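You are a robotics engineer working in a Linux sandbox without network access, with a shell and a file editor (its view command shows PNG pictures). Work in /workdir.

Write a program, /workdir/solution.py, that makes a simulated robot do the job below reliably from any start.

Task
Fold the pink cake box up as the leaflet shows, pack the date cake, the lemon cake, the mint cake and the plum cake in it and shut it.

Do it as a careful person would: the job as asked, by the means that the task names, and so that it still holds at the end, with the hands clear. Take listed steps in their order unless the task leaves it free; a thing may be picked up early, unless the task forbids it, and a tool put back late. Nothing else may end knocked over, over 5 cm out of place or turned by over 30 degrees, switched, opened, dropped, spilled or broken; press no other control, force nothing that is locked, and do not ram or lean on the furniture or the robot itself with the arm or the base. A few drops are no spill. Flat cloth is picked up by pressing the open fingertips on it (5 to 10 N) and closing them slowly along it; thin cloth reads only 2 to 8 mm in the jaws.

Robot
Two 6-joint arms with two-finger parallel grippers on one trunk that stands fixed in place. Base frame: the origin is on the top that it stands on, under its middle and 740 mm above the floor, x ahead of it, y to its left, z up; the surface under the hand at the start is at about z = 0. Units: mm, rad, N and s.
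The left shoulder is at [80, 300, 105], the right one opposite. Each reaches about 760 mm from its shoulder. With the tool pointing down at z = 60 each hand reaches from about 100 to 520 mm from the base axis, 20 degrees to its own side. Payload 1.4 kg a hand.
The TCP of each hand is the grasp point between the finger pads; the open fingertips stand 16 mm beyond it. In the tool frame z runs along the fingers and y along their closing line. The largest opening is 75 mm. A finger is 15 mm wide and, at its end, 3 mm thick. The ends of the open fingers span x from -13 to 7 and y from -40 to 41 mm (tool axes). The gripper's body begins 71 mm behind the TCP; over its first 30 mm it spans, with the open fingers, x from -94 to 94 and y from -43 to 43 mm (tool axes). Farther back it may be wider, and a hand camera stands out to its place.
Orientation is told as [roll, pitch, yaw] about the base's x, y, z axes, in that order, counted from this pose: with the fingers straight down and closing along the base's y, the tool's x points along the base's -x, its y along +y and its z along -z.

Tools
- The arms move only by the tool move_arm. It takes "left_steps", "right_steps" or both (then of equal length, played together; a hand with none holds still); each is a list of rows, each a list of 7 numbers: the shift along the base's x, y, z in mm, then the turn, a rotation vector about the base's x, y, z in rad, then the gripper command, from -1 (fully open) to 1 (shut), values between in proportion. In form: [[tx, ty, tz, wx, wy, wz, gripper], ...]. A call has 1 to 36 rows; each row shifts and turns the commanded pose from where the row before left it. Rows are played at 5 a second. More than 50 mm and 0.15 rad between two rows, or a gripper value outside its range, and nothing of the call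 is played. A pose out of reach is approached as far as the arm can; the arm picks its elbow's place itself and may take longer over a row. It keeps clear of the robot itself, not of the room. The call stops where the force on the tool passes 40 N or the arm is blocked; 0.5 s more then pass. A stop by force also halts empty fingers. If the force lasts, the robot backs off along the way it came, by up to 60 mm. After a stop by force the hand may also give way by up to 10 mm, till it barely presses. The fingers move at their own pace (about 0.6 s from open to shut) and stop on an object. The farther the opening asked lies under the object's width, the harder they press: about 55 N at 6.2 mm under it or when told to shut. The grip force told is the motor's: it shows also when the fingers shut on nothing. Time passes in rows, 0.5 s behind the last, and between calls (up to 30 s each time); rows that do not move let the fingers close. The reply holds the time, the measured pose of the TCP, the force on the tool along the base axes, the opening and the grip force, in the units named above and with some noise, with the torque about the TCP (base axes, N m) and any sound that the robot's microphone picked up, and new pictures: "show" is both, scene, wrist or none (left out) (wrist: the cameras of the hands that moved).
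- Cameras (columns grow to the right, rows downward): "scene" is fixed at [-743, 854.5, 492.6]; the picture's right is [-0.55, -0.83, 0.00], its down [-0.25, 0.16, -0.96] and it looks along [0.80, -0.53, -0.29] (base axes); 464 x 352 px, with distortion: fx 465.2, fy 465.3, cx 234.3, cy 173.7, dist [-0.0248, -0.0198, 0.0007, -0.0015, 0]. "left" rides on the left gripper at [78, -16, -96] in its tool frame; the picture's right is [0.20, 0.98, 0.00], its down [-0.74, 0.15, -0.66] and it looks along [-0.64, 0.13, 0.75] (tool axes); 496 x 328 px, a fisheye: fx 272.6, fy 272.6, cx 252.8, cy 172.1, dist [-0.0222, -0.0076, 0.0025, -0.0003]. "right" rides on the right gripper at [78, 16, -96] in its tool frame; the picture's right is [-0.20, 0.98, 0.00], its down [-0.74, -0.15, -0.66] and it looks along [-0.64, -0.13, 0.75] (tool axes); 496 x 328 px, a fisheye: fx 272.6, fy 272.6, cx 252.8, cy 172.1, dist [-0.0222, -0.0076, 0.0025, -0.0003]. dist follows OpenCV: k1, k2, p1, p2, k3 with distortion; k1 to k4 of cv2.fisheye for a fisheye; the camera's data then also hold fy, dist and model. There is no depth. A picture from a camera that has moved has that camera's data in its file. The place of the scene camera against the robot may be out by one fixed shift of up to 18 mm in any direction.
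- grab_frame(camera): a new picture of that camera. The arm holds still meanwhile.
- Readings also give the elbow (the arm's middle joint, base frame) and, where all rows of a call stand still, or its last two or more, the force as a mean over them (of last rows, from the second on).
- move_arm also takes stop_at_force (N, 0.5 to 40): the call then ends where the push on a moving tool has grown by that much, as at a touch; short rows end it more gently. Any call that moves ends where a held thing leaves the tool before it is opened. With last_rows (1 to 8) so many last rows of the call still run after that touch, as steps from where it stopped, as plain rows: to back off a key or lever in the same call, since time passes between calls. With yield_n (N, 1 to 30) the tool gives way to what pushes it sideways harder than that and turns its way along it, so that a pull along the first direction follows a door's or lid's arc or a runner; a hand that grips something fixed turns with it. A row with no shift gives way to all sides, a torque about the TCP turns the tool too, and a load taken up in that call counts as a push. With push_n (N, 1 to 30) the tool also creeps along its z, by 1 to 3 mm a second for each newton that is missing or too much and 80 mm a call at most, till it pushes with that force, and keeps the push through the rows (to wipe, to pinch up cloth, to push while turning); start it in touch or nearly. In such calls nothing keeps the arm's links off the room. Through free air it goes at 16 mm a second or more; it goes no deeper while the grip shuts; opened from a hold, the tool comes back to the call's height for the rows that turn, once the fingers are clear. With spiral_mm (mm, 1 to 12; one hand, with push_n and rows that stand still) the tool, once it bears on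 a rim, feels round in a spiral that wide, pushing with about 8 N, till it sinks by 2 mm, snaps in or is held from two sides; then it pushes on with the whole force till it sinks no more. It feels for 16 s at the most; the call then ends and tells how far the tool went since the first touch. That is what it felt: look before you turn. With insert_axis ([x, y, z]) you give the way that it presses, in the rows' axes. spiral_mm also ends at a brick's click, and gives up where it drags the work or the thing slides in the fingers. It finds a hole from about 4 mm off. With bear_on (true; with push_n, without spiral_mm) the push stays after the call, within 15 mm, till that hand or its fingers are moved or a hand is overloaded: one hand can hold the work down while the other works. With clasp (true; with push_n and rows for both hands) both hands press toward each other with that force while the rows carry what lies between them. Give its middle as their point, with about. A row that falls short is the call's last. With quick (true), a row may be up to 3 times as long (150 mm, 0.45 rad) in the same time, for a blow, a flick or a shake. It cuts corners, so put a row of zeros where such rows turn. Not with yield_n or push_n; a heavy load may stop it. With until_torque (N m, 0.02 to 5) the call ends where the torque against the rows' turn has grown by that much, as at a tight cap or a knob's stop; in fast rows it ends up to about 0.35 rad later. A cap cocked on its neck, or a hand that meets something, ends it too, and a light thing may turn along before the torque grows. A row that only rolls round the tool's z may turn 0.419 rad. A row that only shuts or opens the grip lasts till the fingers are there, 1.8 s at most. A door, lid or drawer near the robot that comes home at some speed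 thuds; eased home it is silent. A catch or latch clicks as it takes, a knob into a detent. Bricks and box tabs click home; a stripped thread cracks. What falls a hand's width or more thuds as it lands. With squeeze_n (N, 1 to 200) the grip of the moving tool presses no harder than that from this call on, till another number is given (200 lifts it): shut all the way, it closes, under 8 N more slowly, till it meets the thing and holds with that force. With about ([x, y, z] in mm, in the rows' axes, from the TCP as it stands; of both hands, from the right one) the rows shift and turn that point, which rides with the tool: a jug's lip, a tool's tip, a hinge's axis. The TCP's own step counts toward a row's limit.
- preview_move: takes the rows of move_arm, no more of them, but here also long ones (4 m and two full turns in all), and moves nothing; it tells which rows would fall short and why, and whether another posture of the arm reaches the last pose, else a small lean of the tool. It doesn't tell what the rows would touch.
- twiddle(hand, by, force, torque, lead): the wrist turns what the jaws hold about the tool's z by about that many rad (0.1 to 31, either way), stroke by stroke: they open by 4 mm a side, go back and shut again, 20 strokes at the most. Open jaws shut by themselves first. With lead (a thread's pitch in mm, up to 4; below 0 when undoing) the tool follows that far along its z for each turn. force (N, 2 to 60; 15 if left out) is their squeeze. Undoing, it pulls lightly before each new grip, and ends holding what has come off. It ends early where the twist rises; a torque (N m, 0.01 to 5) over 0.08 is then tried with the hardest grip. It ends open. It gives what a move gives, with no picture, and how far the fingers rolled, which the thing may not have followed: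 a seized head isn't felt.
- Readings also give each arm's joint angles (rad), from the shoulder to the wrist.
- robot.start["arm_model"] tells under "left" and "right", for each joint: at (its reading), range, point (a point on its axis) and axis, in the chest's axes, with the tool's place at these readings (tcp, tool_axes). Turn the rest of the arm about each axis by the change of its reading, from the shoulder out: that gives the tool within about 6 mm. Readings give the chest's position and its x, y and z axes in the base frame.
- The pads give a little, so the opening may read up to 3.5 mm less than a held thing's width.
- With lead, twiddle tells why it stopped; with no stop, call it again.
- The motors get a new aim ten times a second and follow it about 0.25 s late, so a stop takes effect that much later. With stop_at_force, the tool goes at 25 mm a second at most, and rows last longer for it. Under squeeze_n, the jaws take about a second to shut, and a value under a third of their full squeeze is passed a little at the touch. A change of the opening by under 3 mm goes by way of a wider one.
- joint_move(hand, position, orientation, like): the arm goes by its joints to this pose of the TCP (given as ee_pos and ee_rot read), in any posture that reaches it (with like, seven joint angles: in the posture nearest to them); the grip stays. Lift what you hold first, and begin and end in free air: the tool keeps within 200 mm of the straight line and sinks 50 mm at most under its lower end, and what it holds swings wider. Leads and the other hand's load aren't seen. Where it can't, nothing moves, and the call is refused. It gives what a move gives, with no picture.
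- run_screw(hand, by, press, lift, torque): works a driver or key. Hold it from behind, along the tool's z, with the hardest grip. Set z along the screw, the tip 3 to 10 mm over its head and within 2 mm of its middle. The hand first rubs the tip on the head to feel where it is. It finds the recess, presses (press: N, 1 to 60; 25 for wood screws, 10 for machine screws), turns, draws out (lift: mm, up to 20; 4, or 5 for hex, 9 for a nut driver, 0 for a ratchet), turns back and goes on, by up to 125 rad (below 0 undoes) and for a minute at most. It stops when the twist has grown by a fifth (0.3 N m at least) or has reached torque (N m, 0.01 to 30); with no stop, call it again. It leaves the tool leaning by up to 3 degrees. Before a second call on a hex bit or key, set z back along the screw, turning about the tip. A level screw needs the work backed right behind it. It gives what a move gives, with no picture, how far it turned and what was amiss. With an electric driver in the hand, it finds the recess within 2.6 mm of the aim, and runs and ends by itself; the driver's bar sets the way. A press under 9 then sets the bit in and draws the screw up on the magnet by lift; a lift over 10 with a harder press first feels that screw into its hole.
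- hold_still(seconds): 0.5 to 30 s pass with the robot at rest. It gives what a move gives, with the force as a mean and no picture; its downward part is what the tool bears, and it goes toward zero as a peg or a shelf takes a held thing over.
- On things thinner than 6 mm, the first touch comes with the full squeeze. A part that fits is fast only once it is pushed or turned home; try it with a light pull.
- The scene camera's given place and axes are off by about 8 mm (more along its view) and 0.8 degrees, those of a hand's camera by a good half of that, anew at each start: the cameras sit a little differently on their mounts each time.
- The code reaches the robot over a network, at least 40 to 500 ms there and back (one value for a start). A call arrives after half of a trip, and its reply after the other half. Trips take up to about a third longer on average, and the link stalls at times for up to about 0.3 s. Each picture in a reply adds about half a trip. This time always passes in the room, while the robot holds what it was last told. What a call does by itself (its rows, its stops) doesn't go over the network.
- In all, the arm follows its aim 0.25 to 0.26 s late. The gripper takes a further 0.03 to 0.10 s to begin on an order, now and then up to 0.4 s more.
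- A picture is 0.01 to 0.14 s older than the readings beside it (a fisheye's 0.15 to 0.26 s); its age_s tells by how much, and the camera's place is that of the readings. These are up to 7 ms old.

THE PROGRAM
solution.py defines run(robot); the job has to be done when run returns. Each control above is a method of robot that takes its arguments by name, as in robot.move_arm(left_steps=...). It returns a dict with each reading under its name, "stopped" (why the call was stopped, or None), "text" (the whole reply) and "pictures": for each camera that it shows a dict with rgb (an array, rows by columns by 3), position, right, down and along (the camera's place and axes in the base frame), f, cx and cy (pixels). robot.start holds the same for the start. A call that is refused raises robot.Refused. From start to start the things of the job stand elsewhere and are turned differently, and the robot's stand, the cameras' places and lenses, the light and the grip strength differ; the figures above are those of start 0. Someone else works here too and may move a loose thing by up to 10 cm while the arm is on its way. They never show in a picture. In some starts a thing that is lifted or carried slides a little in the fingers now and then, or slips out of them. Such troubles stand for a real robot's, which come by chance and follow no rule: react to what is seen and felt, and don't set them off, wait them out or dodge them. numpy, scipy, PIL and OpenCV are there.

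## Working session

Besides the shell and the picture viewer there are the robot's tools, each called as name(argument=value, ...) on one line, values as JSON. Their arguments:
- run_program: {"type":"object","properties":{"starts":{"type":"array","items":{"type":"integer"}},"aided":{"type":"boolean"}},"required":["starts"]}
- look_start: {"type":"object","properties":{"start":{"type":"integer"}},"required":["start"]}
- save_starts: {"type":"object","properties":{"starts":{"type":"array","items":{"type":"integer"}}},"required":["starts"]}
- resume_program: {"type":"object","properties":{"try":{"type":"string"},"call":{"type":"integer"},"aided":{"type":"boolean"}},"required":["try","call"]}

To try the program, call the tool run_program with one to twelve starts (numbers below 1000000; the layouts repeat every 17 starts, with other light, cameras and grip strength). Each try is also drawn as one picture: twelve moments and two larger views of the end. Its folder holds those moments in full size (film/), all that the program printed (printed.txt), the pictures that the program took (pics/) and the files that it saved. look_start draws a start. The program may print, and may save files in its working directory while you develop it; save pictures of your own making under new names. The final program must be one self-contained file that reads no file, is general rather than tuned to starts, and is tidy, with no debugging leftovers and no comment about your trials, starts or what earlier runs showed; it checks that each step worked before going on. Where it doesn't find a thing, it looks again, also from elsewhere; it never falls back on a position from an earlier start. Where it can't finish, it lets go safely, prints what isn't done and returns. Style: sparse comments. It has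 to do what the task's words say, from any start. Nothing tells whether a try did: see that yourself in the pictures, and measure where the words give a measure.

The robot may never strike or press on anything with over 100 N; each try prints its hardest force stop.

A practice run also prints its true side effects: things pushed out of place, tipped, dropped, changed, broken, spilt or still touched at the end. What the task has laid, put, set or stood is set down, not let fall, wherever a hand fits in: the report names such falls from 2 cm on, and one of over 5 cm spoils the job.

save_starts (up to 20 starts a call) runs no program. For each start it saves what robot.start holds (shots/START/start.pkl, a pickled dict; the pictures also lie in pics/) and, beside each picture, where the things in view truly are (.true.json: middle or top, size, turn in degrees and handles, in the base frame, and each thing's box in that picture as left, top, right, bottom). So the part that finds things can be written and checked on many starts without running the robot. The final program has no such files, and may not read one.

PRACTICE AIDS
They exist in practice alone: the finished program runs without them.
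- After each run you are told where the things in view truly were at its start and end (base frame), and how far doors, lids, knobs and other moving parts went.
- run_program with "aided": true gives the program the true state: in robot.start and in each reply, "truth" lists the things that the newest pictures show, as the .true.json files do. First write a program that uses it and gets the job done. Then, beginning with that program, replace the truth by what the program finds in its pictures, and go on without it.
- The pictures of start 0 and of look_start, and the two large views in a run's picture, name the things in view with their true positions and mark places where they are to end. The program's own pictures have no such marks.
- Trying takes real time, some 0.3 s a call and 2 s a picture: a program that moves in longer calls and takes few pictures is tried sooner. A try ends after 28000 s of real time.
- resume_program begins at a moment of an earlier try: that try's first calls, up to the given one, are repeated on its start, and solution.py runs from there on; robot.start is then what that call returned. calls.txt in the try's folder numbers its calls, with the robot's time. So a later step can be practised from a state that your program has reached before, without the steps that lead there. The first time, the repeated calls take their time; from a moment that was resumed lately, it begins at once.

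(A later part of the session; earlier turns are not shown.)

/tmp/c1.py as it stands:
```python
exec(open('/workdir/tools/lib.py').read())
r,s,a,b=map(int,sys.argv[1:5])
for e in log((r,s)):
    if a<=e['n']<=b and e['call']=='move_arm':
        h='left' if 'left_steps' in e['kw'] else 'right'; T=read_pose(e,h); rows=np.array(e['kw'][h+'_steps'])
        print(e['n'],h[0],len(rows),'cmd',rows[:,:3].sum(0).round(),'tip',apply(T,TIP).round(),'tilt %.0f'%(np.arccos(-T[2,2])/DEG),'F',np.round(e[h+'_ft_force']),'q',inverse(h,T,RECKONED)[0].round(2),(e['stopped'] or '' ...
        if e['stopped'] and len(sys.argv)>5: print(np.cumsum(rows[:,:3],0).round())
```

```bash
cd /workdir; cat src/arms.py src/dev.py
```

```text
TIP = vec(1.3, 0, 16)
WIDE = 75.0


class Trouble(Exception):
    """A step did not go as planned."""


class Slip(Trouble):
    """The jaws have lost what they held."""


class Barred(Trouble):
    """The robot has held an arm back from itself."""


class Blocked(Trouble):
    """An arm has fallen too far behind its command, though it touches nothing."""


class Stuck(Trouble):
    """There is no place for the box where the hands can do a task."""


class Way:
    """Waypoints of a fingertip (finger 1 or -1 along the tool's y, 0 for the middle), each with the force it is to exert."""

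    def __init__(self, R=None, opening=0.0, finger=0, points=()):
        self.points, self.cost, self.style = list(points), 0.0, None
        self.last = self.points[-1] if self.points else dict(R=R, opening=opening, finger=finger, shut=False, speed=30.0)

    def __getitem__(self, part):
        return Way(points=self.points[part])

    def offered(self, style, cost=0.0):
        self.style, self.cost = style, cost
        return self

    def keys(self):
        """The few waypoints that stand for all of them."""
        spots = np.array([np.r_[apply(tool_pose(w), -80 * Z), w['p'], 3 * w['force']] for w in self.points])
        chosen, gaps = [0], norm(spots - spots[0])
        while gaps.max() > 28:
            chosen.append(gaps.argmax())
            gaps = np.minimum(gaps, norm(spots - spots[chosen[-1]]))
        return Way(points=[self.points[i] for i in sorted(chosen)])

    def to(self, p=None, force=(0, 0, 0), **changes):
        self.last = dict(self.last, force=vec(*force), **changes)
        if p is not None:
            self.last['p'] = vec(*p)
        self.points.append(self.last)
        return self

    def placed(self, T, extra=0.0):
        R = T[:3, :3]
        return Way(points=[dict(w, p=apply(T, w['p']), R=R @ w['R'], force=R @ w['force'] + extra) for w in self.points])

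    def poses(self):
        return np.array([tool_pose(w) for w in self.points])

    def openings(self):
        return np.array([w['opening'] for w in self.points])


def joined(*ways):
    return Way(points=[w for way in ways for w in way.points])


def tool_pose(w):
    return pose(w['p'] - w['R'] @ (TIP + Y * w['finger'] * w['opening'] / 2), w['R'])


def waypoint(T, opening, finger=0):
    return Way(T[:3, :3], opening, finger).to(apply(T, TIP + Y * finger * opening / 2)).last


def row_between(A, B):
    return np.r_[B[:3, 3] - A[:3, 3], rotvec(B[:3, :3] @ A[:3, :3].T)]


class Arm:
    """One soft arm: keeps track of its commanded pose and leads it so that the fingertip goes where it should."""

    def __init__(self, robot, side, belief):
        self.robot, self.side, self.belief, self.reply = robot, side, belief, robot.start
        self.other, self.asked, self.view = None, self.opening, View(robot.start['pictures'][side])
        self.laden, self.clicks = False, 0
        self.seat = self.mount = inv(self.read) @ self.view.T
        self.forget()

    def forget(self):
        self.command, self.lead = self.read, np.zeros(6)
        self.at = waypoint(self.T, self.opening)

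    @property
    def read(self):
        return read_pose(self.reply, self.side)

    def reckon(self, T):
        return inverse(self.side, T, RECKONED)[0]

    def bent(self, read):
        """The joint angles at a pose as read, with the bending that the motors do not sense."""
        q = self.reckon(read)
        return q + sag(self.side, q) - UNREAD_GIVE * (self.reckon(self.command) - q)

    @property
    def q(self):
        return self.bent(self.read) + self.belief.offsets(self.side)

    @property
    def T(self):
        return forward(self.side, self.q)[0]

    @property
    def opening(self):
        return self.reply[self.side + '_opening']

    @property
    def force(self):
        return -vec(*self.reply[self.side + '_ft_force'])

    @property
    def miss(self):
        return self.tip(self.at['finger']) - self.at['p']

    def heard(self, reply):
        self.clicks += reply['text'].count('click')
        return reply

    def wait(self, seconds):
        self.heard(self.robot.hold_still(seconds=seconds))

    def tip(self, finger=0):
        return apply(self.T, TIP + Y * finger * self.opening / 2)

    def follow(self, way, **options):
        fine = []
        for index, w in enumerate(way.points):
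            a = dict(waypoint(tool_pose(self.at), self.at['opening'], w['finger']), force=self.at['force'])
            turn = rotvec(w['R'] @ a['R'].T)
            n = int(max(norm(w['p'] - a['p']) / w['speed'], norm(turn) / 0.13, norm(w['force'] - a['force']) / 6,
                        abs(w['opening'] - a['opening']) / 20)) + 1
            s, drop = 0, max(a['p'][2] - w['p'][2], 1e-3)
            while s < 0.999:
                gentle = max(3.5, 0.5 * (a['p'][2] - s * drop - 10))
                s = min(s + 1 / n, s + gentle / drop, 1)
                fine.append(dict(w, index=index, R=rot(s * turn) @ a['R'], **{k: a[k] + s * (w[k] - a[k]) for k in ('p', 'opening', 'force')}))
            self.at = w
        q = inverse(self.side, np.array([tool_pose(w) for w in fine]))[0]
        J = jacobian(self.side, q, np.array([w['p'] for w in fine]))[..., :3]
        load = dot(J, np.array([w['force'] for w in fine])[:, None]) / STIFFNESS
        try:
            self.play(q, load, [0 if w['shut'] else w['opening'] for w in fine], **options)
        finally:
            self.rest = way[fine[self.reached]['index']:]

    def settle(self):
        """Adds to the force until the fingertip stands where it should; returns what was added."""
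        before = self.at['force']
        for _ in range(3):
            if norm(self.miss) < 2.5:
                break
            J = jacobian(self.side, self.q, self.at['p'])[:, :3]
            more = np.linalg.solve(J.T @ (J / STIFFNESS[:, None]), -self.miss)
            self.follow(Way(points=[dict(self.at, force=self.at['force'] + more * min(1, 4 / norm(more)))]))
        return self.at['force'] - before

    def swing(self, postures, opening, **options):
        """Straight in joint space through the postures."""
        q = [inverse(self.side, tool_pose(self.at))[0], *postures]
        self.at = waypoint(forward(self.side, q[-1])[0], opening)
        self.play(np.array(q[1:]), np.zeros((len(postures), 6)), [opening] * len(postures), **options)
        self.regain()

    def play(self, postures, loads, openings, **options):
        rows, commands, ends = [], [self.command], []
        before, aim = self.q, self.reckon(self.command)
        for q, load, opening in zip(postures, loads, openings):
            self.lead = np.clip(self.lead + (q - before) * 3, -FRICTION_LAG, FRICTION_LAG)
            goal = q - self.belief.offsets(self.side) - sag(self.side, q) + (1 + UNREAD_GIVE) * load + self.lead
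            goal = np.clip(goal, Q_LO + 0.01, Q_HI - 0.01)
            goal[1:4] += max(0.42 - goal[2], 0) * vec(-0.5, 1, -0.5)
            if self.laden or abs(opening - self.asked) > 3.3 or opening in (0, WIDE):
                self.asked = 0 if self.laden else opening
            n = 1
            while True:
                chain = [commands[-1], *forward(self.side, np.linspace(aim, goal, n + 1)[1:], RECKONED)[0]]
                steps = np.array([row_between(A, B) for A, B in zip(chain, chain[1:])])
                excess = max(norm(steps[:, :3]).max() / 46, norm(steps[:, 3:]).max() / 0.147)
                if excess <= 1:
                    break
                n = max(n + 1, int(n * excess))
            rows += [[*map(float, step), float(np.clip(1 - 2 * self.asked / WIDE, -1, 1))] for step in steps]
            commands += chain[1:]
            before, aim, self.reached = q, goal, len(ends)
            ends.append(len(rows))
        for i in range(0, len(rows), 36):
            start = self.read
            self.reply = self.other.reply = self.heard(self.robot.move_arm(**{self.side + '_steps': rows[i:i + 36]}, **options))
            refusal = re.search(r'row (\d+): (the arm would meet[^;]*); short by ([\d.]+) mm', self.reply['text'])
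            why = self.reply['stopped']
            if why:
                row = re.search(r'row (\d+)', why)
                self.reached = np.searchsorted(ends, i + int(row[1] if row else 1))
                self.forget()
                self.other.forget()
                raise (Slip if 'left the tool' in why else Blocked if 'blocked' in why and 'outside' not in why else Trouble)(f'the {self.side} arm was {why}')
            if refusal:
                k, force = i + int(refusal[1]), self.at['force']
                self.forget()
                self.command = blend(commands[k], commands[k - 1], min(float(refusal[3]) / (norm(vec(*rows[k - 1][:3])) + 0.1), 1))
                self.at = dict(self.at, force=force)
                raise Barred(f'on the {self.side}, {refusal[2]}')
            self.track(commands[i], commands[min(i + 36, len(rows))], start)

    def track(self, first, last, start):
        """The robot may have dropped a loaded command before the call; the motors' torque tells."""
        wrench = np.r_[self.force, -1000 * vec(*self.reply[self.side + '_moment'])]
        q = self.reckon(self.read)
        felt = forward(self.side, q + jacobian(self.side, q) @ wrench / STIFFNESS, RECKONED)[0][:3, 3]
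        dropped = pose(last[:3, 3] - first[:3, 3] + start[:3, 3], last[:3, :3] @ first[:3, :3].T @ start[:3, :3])
        self.command = dropped if norm(felt - last[:3, 3]) > 25 + norm(felt - dropped[:3, 3]) else last

    def regain(self):
        """In free air the readings tell where the command lies."""
        self.command = forward(self.side, self.reckon(self.read) + self.lead, RECKONED)[0]

import pickle, glob, os, traceback
np.set_printoptions(precision=1, suppress=True, linewidth=170)
PARTS = {'right side': 'side+', 'left side': 'side-', 'right front ear': 'fear+', 'left front ear': 'fear-', 'right back ear': 'bear+', 'left back ear': 'bear-', 'front wall': 'front', 'wall top': 'top', 'inner wall': 'inner', 'back wall': 'back', 'lid': 'lid', 'right lid wing': 'wing+', 'left lid wing': 'wing-', 'lid flap': 'tuck'}

def xyh(B): return '(%.0f,%.0f,%.0f)' % (B[0, 3], B[1, 3], heading(B) / DEG)

class Spy:
    """wraps the robot: logs calls, keeps the truth"""
    def __init__(s, robot):
        s.robot = robot; s.start = robot.start
        if s.start.get('time', 1) > 0: s.start = dict(s.start if 'left_ee_pos' in s.start else robot.hold_still(seconds=0.5), pictures=pickle.load(open('/workdir/shots/1/start.pkl', 'rb'))['pictures'], truth=[])
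        s.extra = int('left_ee_pos' not in robot.start); s.Refused = robot.Refused
        s.quiet = False; s.n = 0; s.log = []; s.known = {}; s.things = {}; s.B = None; s.marks = {}
        s.see(s.start)
    def __getattr__(s, name):
        def call(**kw):
            r = getattr(s.robot, name)(**kw); s.n += 1
            s.log.append(dict(r, n=s.n, call=name, kw=kw))
            extra = [l for l in r['text'].split('\n') if not l.startswith(('right_', 'left_', 'chest', 'time', 'left joints', 'right joints', 'stops so far')) and 'picture' not in l.lower() and not l.startswith(('truth', 'truly'))]
            if extra and name != 'grab_frame': print('   #%d' % s.n, *[e.replace('; the commanded pose is now the measured one', '')[:200] for e in extra][:3])
            if r.get('pictures'): s.see(r)
            return r
        return call
    def see(s, r):
        o = []; s.fresh = set()
        for t in r.get('truth', []):
            s.things[t['name']] = t
            if t['name'] == 'pink cake box':
                B = flat(*t['centre'][:2], (t['yaw'] - 90) * DEG)
                if s.B is None or xyh(B) != xyh(s.B) or t.get('tilt'): o.insert(0, f"box {xyh(B)}" + (f" tilt {t['tilt']}" if t.get('tilt') else ''))
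                s.B = B
            elif 'now' in t:
                k = PARTS.get(t['name'][14:], t['name'])
                if abs(t['now'] - s.known.get(k, 0)) > 0.9: o.append(f"{k}:{t['now']:.0f}")
                s.known[k] = t['now']; s.fresh.add(k)
        if o and not s.quiet: print('   #%d truth' % s.n, ', '.join(o))

class Dev(Job):
    def __init__(s, robot):
        s.spy = Spy(robot)
        Job.__init__(s, s.spy)
        s.L, s.R = s.arms['left'], s.arms['right']
        globals()['D'] = s
    known = property(lambda s: s.spy.known)
    def peek(s, *cams):
        for c in cams: s.spy.grab_frame(camera=getattr(c, 'side', c))
    def snap(s, arm):
        s.spy.quiet = True; sight = Job.snap(s, arm); s.spy.quiet = False
        sight.entry = s.spy.log[-1]
        sight.entry['keep'] = dict(tag='', side=arm.side, q=sight.q, seat=arm.seat, mount=arm.mount, range=sight.range, view=sight.view.__dict__, offsets=s.belief.offsets(arm.side), things=dict(s.spy.things), known=dict(s.known), B=s.spy.B)
        return sight
    names = (); limit = 2200
    def see(s, arm, *names):
        s.names = names
        try: return Job.see(s, arm, *names)
        finally: s.names = ()
    def report(s, sight, share):
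        b = s.belief; a = s.angles; names = s.names; T = s.spy.B
        if T is None: return print('   #%d see %s %.2f h%.1f' % (s.spy.n, sight.side[0], share, b.haze(sight, names)), xyh(s.B), *['%s %.0f~%.0f' % (k, a[k], b.doubt(k)) for k in names])
        D = inv(T) @ s.B
        print('   #%d see %s %.2f h%.1f' % (s.spy.n, sight.side[0], share, b.haze(sight, names)), xyh(T), 'd(%.0f,%.0f,%.1f)' % (*D[:2, 3], heading(D) / DEG),
              *['%s %.0f(%+.0f~%.0f)' % (k, s.known.get(k, 0), a[k] - s.known.get(k, 0), b.doubt(k)) + '?' * (k not in s.spy.fresh) for k in NAMES[1:] if k in names or k in s.spy.fresh and abs(a[k] - s.known[k]) > 7])
    def arrange(s, task):
        t = time.process_time(); plan = Job.arrange(s, task); s.note('  plan ' + traceback.extract_stack()[-3].name + ' %.0fs' % (time.process_time() - t), plan); return plan
    def achieve(s, step, name):
        def logged(s, name):
            s.mark(s.spy.n)
            if s.L.reply['time'] > s.limit or s.rounds > 6: raise RuntimeError('dev limit')
            try: done = step(s, name)
            except Trouble as e: print('  TROUBLE #%d' % s.spy.n, str(e)[:90], [f.name for f in traceback.extract_tb(e.__traceback__)][1:]); raise
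            print('DONE' if done else ' again', step.__name__, name, '#%d' % s.spy.n, 't%.0f cpu%.0f' % (s.L.reply['time'], time.process_time()), {k: round(v) for k, v in (s.known or s.angles).items() if abs(v) > 1.5 and not (k in TRAY and abs(v - 90) < 4)} if done else ''); return done
        Job.achieve(s, logged, name)
    def insist(s, arm, way, **o):
        Job.insist(s, arm, way, **o)
        parts = {'front': ('front', 'top', 'inner', 'fear+', 'fear-'), 'lid': ('back', 'lid', 'tuck')}.get(s.steps[0][2])
        if parts and s.spy.B is not None:
            s.spy.quiet = True; s.peek(arm); s.spy.quiet = False
            print('   #%d ins' % s.spy.n, xyh(s.spy.B), *['%s %.0f' % (k, s.known.get(k, 0)) + '?' * (k not in s.spy.fresh) for k in parts], 'miss', (s.B[:3, :3].T @ arm.miss).round(), 'F', (s.B[:3, :3].T @ arm.force).round(), 'o%.0f' % arm.opening)
    def recover(s, name):
        try: Job.recover(s, name)
        except Trouble as e: print('  TROUBLE in recover #%d' % s.spy.n, str(e)[:90]); raise
    def note_cake(s, name, C, *a):
        t = s.spy.things.get(name + ' cake'); Job.note_cake(s, name, C, *a)
        print('   #%d cake' % s.spy.n, name, xyh(C), 'z%.0f' % C[2, 3], 'in' + xyh(s.packed[name]) if name in s.packed else '', *(['true', vec(*t['centre']) - 11 * Z, t['yaw'], t.get('tilt') or ''] if t else []))
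    def find_board(s, guess):
        T = Job.find_board(s, guess); t = s.spy.things.get('cake board')
        print('  board #%d' % s.spy.n, 'guess', xyh(guess), 'seen', xyh(T), *(['true', t['centre'][:2], t['yaw']] if t else [])); return T
    def carry(s, name, side, place, pick, drop):
        print('  carry', name, side, xyh(inv(s.B) @ place), 'tilt %.0f' % (np.arccos(-pick[2, 2]) / DEG)); Job.carry(s, name, side, place, pick, drop)
    def note(s, tag, plan):
        print(tag, xyh(plan.B), plan.side, *['z%s x%s' % (v[:3, 2], v[:3, 0]) if isinstance(v, np.ndarray) and v.ndim == 2 else '%.0f' % v if isinstance(v, float) else v for v in (plan.way.style if isinstance(plan.way.style, tuple) else [plan.way.style])], round(plan.score), '' if plan.hold is None else plan.hold.style if isinstance(plan.hold, Way) else 'hold %s' % apply(inv(plan.B) @ plan.hold, TIP)[:2].round())
    def mark(s, tag):
        own = {k: v for k, v in s.__dict__.items() if k not in ('robot', 'spy', 'arms', 'L', 'R', 'holding', 'belief', 'steps')}
        s.spy.marks[tag] = pickle.dumps(dict(n=s.spy.n, known=dict(s.known), things=dict(s.spy.things), B=s.spy.B, holding=s.holding and s.holding.side, belief=s.belief.__dict__, own=dict(own, room={k: v for k, v in s.room.__dict__.items() if k != 'belief'}), left=len(s.steps),
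                                arms={h: {k: v for k, v in a.__dict__.items() if k not in ('robot', 'other', 'belief', 'view', 'rest')} for h, a in s.arms.items()}))
    def resume(s, run, tag):
        m = pickle.loads(pickle.load(open(f'/workdir/runs/{run}/marks.pkl', 'rb'))[tag])
        s.spy.n, s.spy.known, s.spy.things, s.spy.B = m['n'] + s.spy.extra, m['known'], m['things'], m['B']
        s.belief.__dict__.update(m['belief']); s.steps = s.steps[-m['left']:]
        for h, a in s.arms.items(): a.__dict__.update(m['arms'][h])
        s.__dict__.update(m['own']); s.room = Room.__new__(Room); s.room.__dict__.update(m['own']['room'], belief=s.belief); s.holding = m['holding'] and s.arms[m['holding']]
    def rep(s, arm, H, tag=''):
        w = arm.at; p = apply(inv(H), arm.tip(w['finger']))
        print('   #%d' % s.spy.n, tag, 'tip', p, 'err', p - apply(inv(H), w['p']), 'F', (H[:3, :3].T @ arm.force).round(), 'o', arm.opening, 'g', arm.reply[arm.side + '_grip_force'])
    def stepwise(s, arm, way, H, cuts=None, cams=None):
        cuts = range(1, len(way.points)) if cuts is None else cuts
        for i, j in zip([0, *cuts], [*cuts, None]):
            s.insist(arm, way[i:j].placed(H))
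            s.rep(arm, H); s.peek(*(cams or [arm]))

_update, _stir = Belief.update, Belief.stir
def _logged_update(b, sight):
    prior = pickle.dumps(b.__dict__); share = _update(b, sight)
    if b is D.belief and hasattr(sight, 'entry'):
        sight.entry['keep'].update(prior=prior, post=pickle.dumps(b.__dict__), share=share, names=D.names); D.report(sight, share)
    return share
def _logged_stir(b, shift, B=None, creases=0.0):
    if B is not None and shift: print('  slide', xyh(b.box(b.x)[0]), '->', xyh(B))
    _stir(b, shift, B, creases)
Belief.update, Belief.stir = _logged_update, _logged_stir

_plan_push = plan_push
def plan_push(room, side, cost):
    t = time.process_time(); way = _plan_push(room, side, cost); goal = way.style; w = way.points[4]; R = w['R']
    print('  push', xyh(room.board), '->', xyh(goal), 'at', apply(inv(room.board), way.points[3]['p'])[:2].round(), 'f', w['force'], len(way.points) - 6, 'z', R[:, 2], 'x', R[:, 0], 'cost %.0f>%.0f' % (cost(room.board), cost(goal)), '%.0fs' % (time.process_time() - t))
    return way

def run(robot):
    d = Dev(robot)
    try: main(d)
    except Exception: print('END', traceback.format_exc()[-700:])
    finally:
        pickle.dump(d.spy.log, open('log.pkl', 'wb')); pickle.dump(d.spy.marks, open('marks.pkl', 'wb')); print(' ' * 3000)
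```

```bash
cd /workdir; python3 /tmp/c1.py 131 183 196 212; ls runs/131_start183/pics | sed -n 1,200p | tr '\n' ' ' | cut -c1-1500
```

```text
196 r 15 cmd [-149.  272.  -29.] tip [193.  75.  61.] tilt 24 F [ 0. -1.  0.] q [ 1.51  0.44  1.6   0.99  1.98 -1.09] 
197 r 14 cmd [ -13.  -20. -120.] tip [190.  76.   5.] tilt 25 F [-6. -5. 24.] q [ 1.52  0.51  1.73  0.79  2.   -1.08] 
198 l 6 cmd [ 13. -71. -23.] tip [316. 132.  74.] tilt 11 F [-2.  2. -1.] q [ 0.71  0.14  1.81  1.04  1.69 -0.39] 
200 l 10 cmd [ -1.  13. -81.] tip [316. 143.  -3.] tilt 10 F [ 0. -1.  1.] q [ 0.68  0.23  2.02  0.76  1.69 -0.41] 
201 l 6 cmd [-88. -23.  -4.] tip [302. 134.  -6.] tilt 10 F [15.  8.  1.] q [ 0.73  0.21  2.07  0.73  1.69 -0.35] 
202 l 19 cmd [94. 22. 82.] tip [318. 144.  65.] tilt 10 F [-0. -1. -0.] q [ 0.67  0.14  1.85  1.01  1.68 -0.42] 
204 l 10 cmd [ -8.   0. -79.] tip [314. 143.  -4.] tilt 10 F [-0. -0.  0.] q [ 0.69  0.23  2.04  0.76  1.69 -0.4 ] 
205 l 6 cmd [-86. -20.  -4.] tip [302. 136.  -8.] tilt 10 F [15.  7. -0.] q [ 0.72  0.21  2.07  0.73  1.69 -0.35] 
206 l 19 cmd [94. 21. 82.] tip [320. 145.  64.] tilt 10 F [ 0. -0. -1.] q [ 0.66  0.14  1.85  1.01  1.68 -0.43] 
208 l 10 cmd [ -8.  -2. -78.] tip [315. 143.  -4.] tilt 10 F [ 0. -0. -0.] q [ 0.69  0.22  2.04  0.74  1.69 -0.41] 
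209 l 6 cmd [-86. -19.  -5.] tip [303. 133.  -6.] tilt 11 F [12.  7.  3.] q [ 0.73  0.2   2.07  0.72  1.69 -0.35] 
210 l 19 cmd [94. 18. 84.] tip [319. 140.  66.] tilt 10 F [-2.  0. -0.] q [ 0.68  0.15  1.84  1.02  1.68 -0.42] 
212 r 9 cmd [ 12.  22. 128.] tip [190.  81.  63.] tilt 25 F [ 0.  0. -1.] q [ 1.52  0.45  1.57  1.    1.99 -1.09] 
000_left.json 000_left.png 000_right.json 000_right.png 000_scene.json 000_scene.png 005_left.json 005_left.png 007_left.json 007_left.png 010_left.json 010_left.png 012_left.json 012_left.png 015_left.json 015_left.png 017_right.json 017_right.png 020_right.json 020_right.png 022_right.json 022_right.png 025_right.json 025_right.png 027_right.json 027_right.png 031_left.json 031_left.png 034_left.json 034_left.png 038_right.json 038_right.png 040_right.json 040_right.png 046_left.json 046_left.png 051_left.json 051_left.png 057_left.json 057_left.png 062_left.json 062_left.png 069_left.json 069_left.png 086_left.json 086_left.png 090_left.json 090_left.png 102_left.json 102_left.png 109_right.json 109_right.png 114_right.json 114_right.png 116_right.json 116_right.png 123_right.json 123_right.png 127_right.json 127_right.png 130_right.json 130_right.png 135_right.json 135_right.png 145_right.json 145_right.png 150_right.json 150_right.png 155_right.json 155_right.png 160_right.json 160_right.png 165_right.json 165_right.png 170_left.json 170_left.png 175_left.json 175_left.png 180_left.json 180_left.png 184_left.json 184_left.png 190_right.json 190_right.png 196_right.json 196_right.png 203_right.json 203_right.png 208_right.json 208_right.png 214_right.json 214_right.png 216_right.json 216_right.png 220_right.json 220_right.png 222_right.json 222_right.png 224_right.json 224_right.png 226_right.json 226_right.png 229_right.json 229_right.png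 230_right.json 230_right.png 237
```

```bash
cd /workdir; python3 tools/v.py 131 183 199 199r 203 203r; ls runs/131_start183/ runs/131_start183/film
```

```text
runs/131_start183/:
calls.txt
film
film.png
log.pkl
marks.pkl
pics
printed.txt
solution.py

runs/131_start183/film:
00_0s.png
01_27s.png
02_86s.png
03_113s.png
04_151s.png
05_195s.png
06_261s.png
07_336s.png
08_426s.png
09_539s.png
10_708s.png
11_834s.png
```

View /workdir/view/a.png

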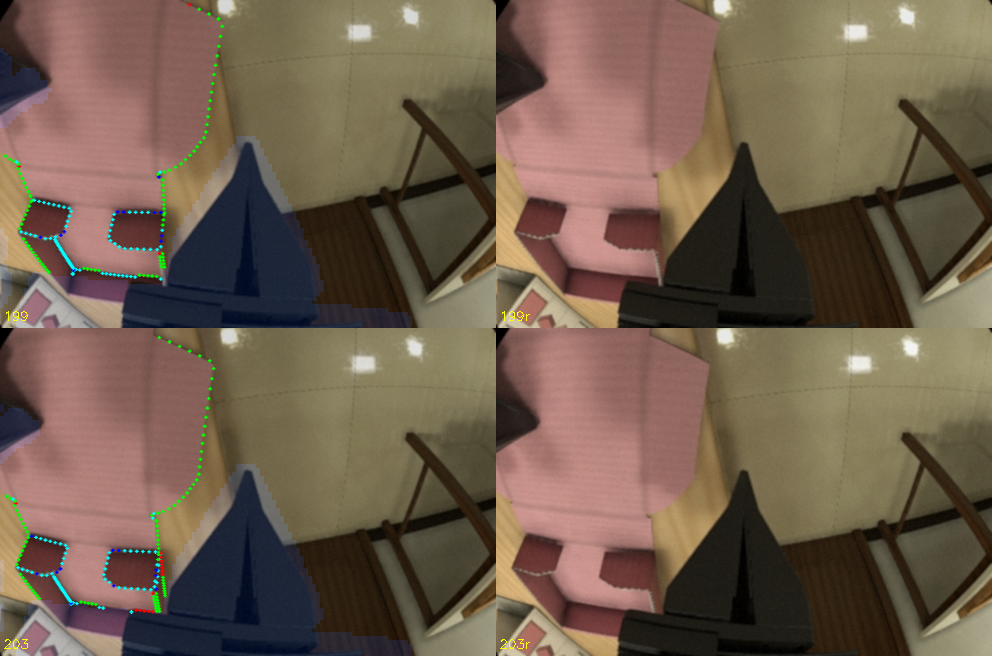

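```bash
cd /workdir; cat src/room.py src/plan.py
```

```text
# Spheres that cover the hand (x, y, z, radius in the tool's frame; last column: which finger it rides on)
HAND_SPHERES = np.array(
    [(x, f * y, z, r, f) for f in (1, -1) for x, y, z, r in (
        (0, 2, 11, 5), (-7, 3, -1, 11), (-4, 6, -20, 11), (-28, 5, -22, 12), (-4, 9, -44, 14), (-54, 10, -51, 19))]
    + [(x, y, -80, 26, 0) for x in (-12, -72) for y in (-22, 22)]
    + [(-44, 0, -125, 38, 0), (20, 0, -108, 12, 0), (48, 0, -102, 14, 0)], float)
ARM_RADII = vec(34, 34, 36, 49, 42, 32, 32, 42, 42, 43)
RADII = np.r_[HAND_SPHERES[:, 3], 19, ARM_RADII]
WARY_RADII = RADII + np.r_[np.zeros(len(RADII) - 10), 6, 6, 8, 12, 26, 15, 8, 4, 0, 0]
FINGERS = 12


def hand_spheres(T, opening, sign=0):
    local = np.vstack([HAND_SPHERES, (78, -16 * sign, -96, 0, 0)])
    local = local[:, :3] + Y * local[:, 4:] * np.asarray(opening, float)[..., None, None] / 2
    return local @ np.swapaxes(T[..., :3, :3], -1, -2) + T[..., None, :3, 3]


def spheres(side, q, opening):
    """Middles of the spheres that cover an arm; the first FINGERS of them are the fingers."""
    T, points, axes = forward(side, q)
    _, shoulder, elbow, wrist, hand, _ = np.moveaxis(points, -2, 0)
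    fore = (wrist - elbow) / np.hypot(FORE, FORE_RISE)
    knee = elbow + 60 * fore + 45 * np.cross(fore, axes[..., 1, :])
    links = ([shoulder + s * (elbow - shoulder) for s in (0.3, 0.52, 0.74, 1)] + [knee + s * (wrist - knee) for s in (0, 0.35, 0.65, 1)]
             + [hand, hand + 68 * SIGN[side] * axes[..., 4, :]])
    return np.concatenate([hand_spheres(T, opening, SIGN[side]), np.stack(links, -2)], -2)


def from_segment(p, a, b):
    s = np.clip(dot(p - a, b - a) / dot(b - a, b - a), 0, 1)
    return norm(p - a - s[..., None] * (b - a))


def from_block(p, low, high):
    d = np.array([np.maximum(low[i] - p[..., i], p[..., i] - high[i]) for i in range(3)])
    return np.sqrt((np.maximum(d, 0) ** 2).sum(0)) + np.minimum(d.max(0), 0)


def from_stand(p):
    """Distance from the mast and the arms' feet."""
    parts = [from_segment(p, vec(0, 0, 0), vec(0, 0, 45)) - 46, from_segment(p, vec(0, 0, 60), vec(-230, 0, 700)) - 26]
    return np.min(parts + [from_segment(p, foot * (1, 1, 0), foot) - 46 for foot in FOOT.values()], 0)


STAND_BALLS = np.vstack([np.linspace((0, 0, 0, 46), (0, 0, 40, 40), 3), np.linspace((0, 0, 60, 26), (-115, 0, 380, 26), 10)]
                        + [np.linspace((*foot[:2], 0, 55), (*foot, 50), 3) for foot in FOOT.values()])


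def from_body(p):
    """Distance from the zone round the stand that the robot keeps its hands out of."""
    p = np.stack([p[..., 0], np.abs(p[..., 1]), p[..., 2]], -1)
    return np.min([from_segment(p, vec(0, 0, 0), vec(0, 0, 45)) - 54, from_segment(p, vec(0, 0, 60), vec(-230, 0, 700)) - 36,
                   from_segment(p, vec(60, 300, 0), vec(60, 300, 100)) - 71, from_block(p, vec(-140, 195, 0), vec(94, 405, 43)) - 8], 0)


LEAFLET = vec(210, 96.5, 265)
RIDGE = 48.0


def from_leaflet(p, T):
    x, y, z = np.moveaxis(apply(inv(T), p), -1, 0)
    section, ridge = np.stack([y, z], -1), vec(RIDGE, LEAFLET[2] + 15)
    d = np.minimum(*(from_segment(section, vec(s * LEAFLET[1], 0), ridge) for s in (1, -1)))
    d = np.where(z < np.interp(y, [-LEAFLET[1], RIDGE, LEAFLET[1]], [0, ridge[1], 0]), -d, d)
    aside = np.abs(x) - LEAFLET[0]
    return np.hypot(np.maximum(d, 0), np.maximum(aside, 0)) + np.minimum(np.maximum(d, aside), 0)


def from_panels(p, angles, names):
    """Distance of points in the box's frame from the named panels."""
    frames = panel_frames(angles)
    d = np.full(p.shape[:-1], np.inf)
    for name in names:
        outline = np.array(PANELS[name][3])
        d = np.minimum(d, from_block(apply(inv(frames[name]), p), vec(*outline.min(0), 0), vec(*outline.max(0), CARD)))
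    return d


def between_arms(a, b):
    """Least clearance of an arm's spheres in each of its postures a from the other arm's in all of its postures b."""
    points = a.reshape(-1, 3)
    d = np.min([(cdist(balls, points) - WARY_RADII[:, None]).min(0) for balls in b.reshape(-1, len(RADII), 3)], 0)
    return (d.reshape(a.shape[:-1]) - WARY_RADII).min(-1)


BOARD, CAKE = vec(85, 85, 9), vec(26, 26, 22)
CORNERS = np.array([(1, 1, 0), (-1, 1, 0), (-1, -1, 0), (1, -1, 0)], float)


def apart(A, B, half):
    """How far the corners of a square lie apart in two poses."""
    return norm(apply(A, half * CORNERS) - apply(B, half * CORNERS)).max()


def from_cakes(p, cakes):
    return np.min([np.full(p.shape[:-1], np.inf), *(from_block(apply(inv(C), p), -CAKE, CAKE) for C in cakes)], 0)


class Room:
    """What stands on the table. The table itself is taken to reach only as far as things stand on it."""

    def __init__(self, things, belief, hands):
        self.leaflet, self.board, self.cakes = things['leaflet'], things['board'], {name: things[name] for name in FLAVOURS}
        self.belief, self.home, blank = belief, self.board, belief.box(belief.x)[0]
        feet = [foot + 55 * CORNERS for foot in (*FOOT.values(), 0 * X)]
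        ground = np.vstack([apply(self.leaflet, CORNERS * LEAFLET), apply(self.board, CORNERS * BOARD), apply(blank, CORNERS * 130), things['table'], *feet])
        self.table, self.air = (ConvexHull(p[:, :2]).equations for p in (ground, np.vstack([ground, apply(blank, CORNERS * 230), apply(self.board, CORNERS * 125), hands])))

    @staticmethod
    def beyond(p, edges):
        return reduce(np.maximum, (a * p[..., 0] + b * p[..., 1] + c for a, b, c in edges))

    def move_board(self, T):
        self.cakes = {name: T @ inv(self.board) @ C if C[2, 3] > 5 else C for name, C in self.cakes.items()}
        self.board = T

    def from_board(self, p):
        return from_block(apply(inv(self.board), p), -BOARD, BOARD)

    def from_goods(self, p):
        d = np.full(p.shape[:-1], 50.0)
        low = p[..., 2] < 100
        d[low] = np.minimum(self.from_board(p[low]), from_cakes(p[low], self.cakes.values()))
        return np.maximum(d, p[..., 2] - BOARD[2] - CAKE[2])

    def gaps(self, P, busy=False):
        """Clearances of an arm's spheres from each kind of thing, the board and its cakes last; busy fingers may touch the table."""
        parts = ((lambda p: from_leaflet(p, self.leaflet) - 10, slice(None)), (lambda p: 55 - self.beyond(p, self.air), slice(None)),
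                 (from_body, slice(-10)), (from_stand, slice(-7, None)), (lambda p: p[..., 2], slice(FINGERS * busy, None)), (self.from_goods, slice(-10)))
        return [(distance(P[..., part, :]) - RADII[part]).min(-1) for distance, part in parts]

    def for_box(self, B, points):
        """Least clearance of the box; flat card slides under the stand and may overhang a little."""
        p = apply(B, points)
        d = np.minimum(np.minimum(from_leaflet(p, self.leaflet) - 4, self.from_goods(p) - 8), 70 - self.beyond(p, self.table))
        return np.minimum(d, np.where(points[:, 2] > 5, from_stand(p), np.inf)).min(-1)


class Task:
    """A piece of work on the box: ways for the working hand to choose from, and spots where the other may hold it down."""

    def __init__(self, ways, states, spots=None, press=(0, 0, -12), spot_costs=0.0):
        self.ways, self.states, self.spots, self.press, self.spot_costs = ways, states, spots, vec(*press), spot_costs
        self.helpers, self.sides, self.keep_free = [], SIGN, []
        self.points = np.unique(np.vstack([rim_points(angles) for angles in states]), axis=0)

    def room_at(self, room, B):
        p = apply(B, self.points[self.points[:, 2] > 20])
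        return np.min([room.for_box(B, self.points), *(norm(p - ball[:3]).min(-1, initial=np.inf) - ball[3] for ball in self.keep_free)], 0)


def ease(room, side, T, openings, forces, at_cakes=False):
    """How well (mm) an arm gets through rows of poses while it exerts the forces; its spheres, as they stand and as commanded."""
    q, reach = inverse(side, T)
    margin, P = 200 * reach.min(-1), np.zeros(T.shape[:-2] + (2, len(RADII), 3))
    ok = margin > 0
    if ok.any():
        q, T = q[ok], T[ok]
        tips = T[..., :3, 3] + T[..., :3, :3] @ TIP
        J = jacobian(side, q, tips)[..., :3]
        bend = dot(J, np.broadcast_to(forces, ok.shape + tips.shape[1:])[ok][..., None, :]) / STIFFNESS
        real, commanded = spheres(side, q, openings), spheres(side, q + (1 + UNREAD_GIVE) * bend - room.belief.offsets(side), openings)
        P[ok] = np.stack([real, commanded], -3)
        spare = np.minimum(q + bend - Q_LO, Q_HI - q - bend).min(-1)
        margin[ok] = np.min([200 * reach[ok], 200 * spare + 15, 300 * (0.44 - np.hypot(bend[..., 1:4].sum(-1), bend[..., 4])),
                             3 * (98 - norm((J * bend[..., None]).sum(-2))), *room.gaps(real, True)[:-1 if at_cakes else None],
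                             (from_body(commanded[..., :-10, :]) - RADII[:-10]).min(-1) - 3,
                             np.where(tips[..., 2] < 10, 25 - room.beyond(tips, room.table), np.inf)], (0, -1))
    return margin, P


def way_ease(room, side, B, way, at_cakes=False):
    keys = way.keys()
    forces = np.array([w['force'] for w in keys.points])
    return ease(room, side, B[..., None, :, :] @ keys.poses(), keys.openings(), forces @ np.swapaxes(B[..., :3, :3], -1, -2), at_cakes)


def pointing(side, p, tilt, sway=0, roll=0):
    """Tool poses with the fingertip at points p, tilted away from the arm's foot and swayed sideways (degrees)."""
    out = p - FOOT[side]
    T = flat(0, 0, np.arctan2(out[..., 1], out[..., 0]))
    turns = Rotation.from_euler('YXZ', np.stack(np.broadcast_arrays(-tilt, sway, roll), -1), degrees=True)
    T[..., :3, :3], T[..., :3, 3] = T[..., :3, :3] @ turns.as_matrix() @ DOWN, p
    return T @ pose(-TIP)


HOLDS = [(tilt, sway, roll) for tilt in (14, 27, 38, 0, -12) for sway in (0, 20, -20) for roll in (0, 80, -80)]
ENOUGH = 25.0


def best_hold(room, side, B, task, other):
    """The best pose in which an arm holds the box down beside the other arm's spheres."""
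    T = np.concatenate([pointing(side, apply(B, task.spots), *hold) for hold in HOLDS])
    above = pose(60 * Z) @ T
    margin, P = ease(room, side, np.stack([T, above], 1), 0, vec(B[:3, :3] @ task.press, 0 * Z))
    ok = margin > 0
    if not ok.any():
        return margin.max(), None
    T, P, lifted, margin = T[ok], P[ok, 0], P[ok, 1, 0], margin[ok]
    margin = np.min([margin, between_arms(P, other).min(-1), between_arms(lifted, other[0, 0])], 0)
    local = apply(inv(B), P[:, 0])
    for angles in task.states:
        margin = np.minimum(margin, (from_panels(local, angles, raised_panels(angles)) - RADII).min(-1) + 8)
    awkward = np.concatenate([np.full(len(task.spots), ((tilt - 10) / 10) ** 2 + abs(sway) / 7 + abs(roll) / 50) + task.spot_costs
                              for tilt, sway, roll in HOLDS])[ok]
    best = np.argmax(np.minimum(margin, ENOUGH) - awkward)
    return margin[best], T[best]


def best_help(room, side, B, ways, other):
    """The best of the ways in which an arm may lend a hand beside the other arm's spheres."""
    margin, P = ease(room, side, B @ np.array([way.poses() for way in ways]), 55, 0 * Z)
    ok = margin > 0
    margin[ok] = np.minimum(margin[ok], between_arms(P[ok, :, 0], other[:, 0]).min(-1) + 5)
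    best = np.argmax(np.minimum(margin, ENOUGH) - np.array([way.cost for way in ways]) + 100 * (margin > 0) + 100 * ok)
    return margin[best], ways[best]


def options(room, B, task):
    """For each place of the box, the scores of all (side, way) pairs."""
    clear = task.room_at(room, B) + 8
    scores = np.full((len(B), 2, len(task.ways)), -np.inf)
    for i, side in enumerate(SIGN):
        limit = clear
        if task.spots is not None:
            far = norm((apply(B, task.spots) - FOOT[OTHER[side]])[..., :2])
            limit = np.minimum(clear, np.minimum(610 - far, far - 140).max(-1))
        ok = (limit > 0) & (side in task.sides)
        for k, way in enumerate(task.ways):
            scores[ok, i, k] = np.minimum(np.minimum(way_ease(room, side, B[ok], way)[0], limit[ok]), ENOUGH) - way.cost
    return scores


class Plan:
    def __init__(self, score=-np.inf, B=None, side=None, way=None, hold=None):
        self.score, self.B, self.side, self.way, self.hold = score, B, side, way, hold


def plan_at(room, B, task, scores=None, floor=-10.0, tries=8):
    scores = options(room, B[None], task)[0] if scores is None else scores
    best = Plan()
    for index in np.argsort(-scores, None)[:tries]:
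        score, side, way = scores.flat[index], list(SIGN)[index // len(task.ways)], task.ways[index % len(task.ways)]
        if score <= max(best.score, floor, -way.cost):
            continue
        hold = None
        if task.spots is not None:
            worker = way_ease(room, side, B[None], way)[1][0]
            margin, hold = best_help(room, OTHER[side], B, task.helpers, worker) if task.helpers else best_hold(room, OTHER[side], B, task, worker)
            score = min(score, margin - way.cost) if margin > 0 else -np.inf
        if score > best.score:
            best = Plan(score, B, side, way, hold)
    return best


def places_near(B, rng, turning, n=6000):
    """Other places for the box, the nearest first, and the effort to get there."""
    shift = rng.normal(size=(n, 3)) * (1, 1, 0.006 * turning) * rng.uniform(15, 130, (n, 1))
    effort = norm(shift[:, :2]) + 200 * np.abs(shift[:, 2])
    shift, pivot = shift[np.argsort(effort)], pose(-80 * X)
    return B @ pivot @ flat(*shift.T) @ inv(pivot), np.sort(effort)


def plan_elsewhere(room, B, task, rng, angles):
    places, effort = places_near(B, rng, max(angles['side+'], angles['side-']) > 55)
    ok = np.concatenate([task.room_at(room, some) for some in np.array_split(places, 20)]) > 0
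    places, toll = places[ok], effort[ok] / 25
    best, worth = Plan(), -np.inf
    for i in range(0, len(places), 120):
        if worth > ENOUGH - 3 - toll[i] - i * max(len(task.ways), 60) / 2400:
            break
        scores = options(room, places[i:i + 120], task)
        hopes = scores.max((1, 2)) - toll[i:i + 120]
        for k in np.argsort(-hopes)[:5]:
            if hopes[k] > worth and plan_slide(room, B, places[i + k], angles).way:
                plan = plan_at(room, places[i + k], task, scores[k], worth + toll[i + k], 3)
                if plan.score - toll[i + k] > worth:
                    best, worth = plan, plan.score - toll[i + k]
    return best


def slide_path(B0, B1, spot):
    a, b, turn = apply(B0, spot), apply(B1, spot), wrap(heading(B1) - heading(B0))
    s = np.linspace(0, 1, int(norm(b - a) / 25 + abs(turn) / 0.12) + 2)
    return flat(*(a + s[:, None] * (b - a)).T[:2], heading(B0) + s * turn) @ pose(-spot * (1, 1, 0))


DRAG = 10.0


def drag_holds(B, side, angles):
    """Tool poses in the box's frame from which it can be slid: jaws on a raised side, or else fingertips on a flat panel."""
    grips = [pose(crease(name, along)[:3, 3] + (33 if angles['back'] > 15 else 27) * Z, crease(name)[:3, :3] @ lean(t, flip, pitch)) @ pose(-TIP)
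             for name in ('side+', 'side-') if angles[name] > 55
             for along, (t, pitch), flip in product((0, -35, 35), ((4, 0), (4, -20), (4, 20), (4, -38)), (0, 1))]
    if grips:
        return np.array(grips), True
    spots = apply(B, [(x, y, CARD) for x in (40, 0, -40, -180, -216, -255) for y in (0, 35, -35)])
    return inv(B) @ np.concatenate([pointing(side, spots, tilt) for tilt in (14, 27, 0)]), False


def plan_slide(room, B0, B1, angles):
    """An arm and its way to slide the box from one place to another."""
    path, best, wide = slide_path(B0, B1, -40 * X), Plan(), 34 if angles['back'] > 15 else 50
    clear = room.for_box(path, rim_points(angles))
    if clear.min() < min(clear[0], 4) - 2:
        return best
    for side in SIGN:
        local, gripped = drag_holds(path[len(path) // 2], side, angles)
        T = np.concatenate([path @ local[:, None], pose(60 * Z) @ path[[0, -1]] @ local[:, None]], 1)
        margin, P = ease(room, side, T, wide, -DRAG * Z * (not gripped))
        others = [name for name in raised_panels(angles) if not (gripped and ('side' in name or 'ear' in name and angles[name] < 20))]
        margin = np.minimum(margin, (from_panels(apply(inv(B0), P[:, 0, 0]), angles, others) - RADII).min(-1) + 4)
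        scores = np.minimum(margin, ENOUGH) - 10 * (1 + local[:, 2, 2])
        k = scores.argmax()
        if margin[k] > 3 and scores[k] > best.score:
            tips = T[k, :-2, :3, 3] + T[k, :-2, :3, :3] @ TIP
            way = Way(T[k, 0, :3, :3], wide).to(tips[0] + 60 * Z).to(tips[0] + 15 * Z)
            if gripped:
                way.to(tips[0], speed=10).to(opening=12).to(opening=3, shut=True).to().to()
                for tip, R in zip(tips, T[k, :, :3, :3]):
                    way.to(tip + 2 * Z, R=R, speed=12)
                way.to(tips[-1]).to().to(opening=wide, shut=False).to()
            else:
                pull = 0.6 * DRAG * unit(tips[-1] - tips[0])
                way.to(tips[0], -DRAG * Z, speed=6)
                for tip, R in zip(tips[1:], T[k, 1:, :3, :3]):
                    way.to(tip, pull - DRAG * Z, R=R, speed=12)
                way.to(force=pull - DRAG * Z).to(force=-DRAG * Z).to()
            best = Plan(scores[k], B1, side, way.to(tips[-1] + 60 * Z, speed=30))
    return best


def find_route(gaps, start, goal, rng):
    """Postures that lead from start to goal in straight joint moves, as clear of things as can be."""
    def judge(routes):
        s = np.linspace(0, 1, 11)[:, None]
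        q = routes[:, :-1, None] + s * (routes[:, 1:, None] - routes[:, :-1, None])
        q = q.reshape(len(routes), -1, 6)
        away = [norm((q - end) * JOINT_SWEEP)[..., None] for end in (start, goal)]
        need = np.minimum(np.minimum(ends[0] + 0.12 * away[0], ends[1] + 0.12 * away[1]) - 3, ENOUGH)
        return np.maximum(need - gaps(q), 0).max((1, 2)), norm(np.diff(routes, axis=1) * JOINT_SWEEP).sum(-1)

    ends = gaps(np.array([start, goal]))
    best = np.linspace(start, goal, 5)
    lack = judge(best[None])[0][0]
    if lack <= 0:
        return best[[0, -1]], 0
    for spread in 0.25, 0.6, 0.9, 0.4, 0.25, 0.15, 0.08, 0.05:
        noise = rng.normal(size=(70, 5, 6)) * rng.uniform(0, 1, (70, 5, 1)) + rng.normal(size=(70, 1, 6))
        noise[0] = noise[:, 0] = noise[:, -1] = 0
        routes = best + noise * spread * rng.uniform(0.2, 1, (70, 1, 1)) * (0.5, 0.8, 0.8, 0.8, 0.4, 0.5)
        routes[:, 1:-1] = np.clip(routes[:, 1:-1], ROUTE_LO, ROUTE_HI)
        lacks, lengths = judge(routes)
        k = np.argmin(60 * lacks + lengths)
        best, lack = routes[k], lacks[k]
    return best, lack


JOINT_SWEEP = vec(350, 350, 350, 220, 160, 70)
ROUTE_LO, ROUTE_HI = vec(-2.4, -0.9, 0.55, -0.6, 0.6, -2.0), vec(2.4, 1.6, 2.9, 1.5, 2.55, 2.0)
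```

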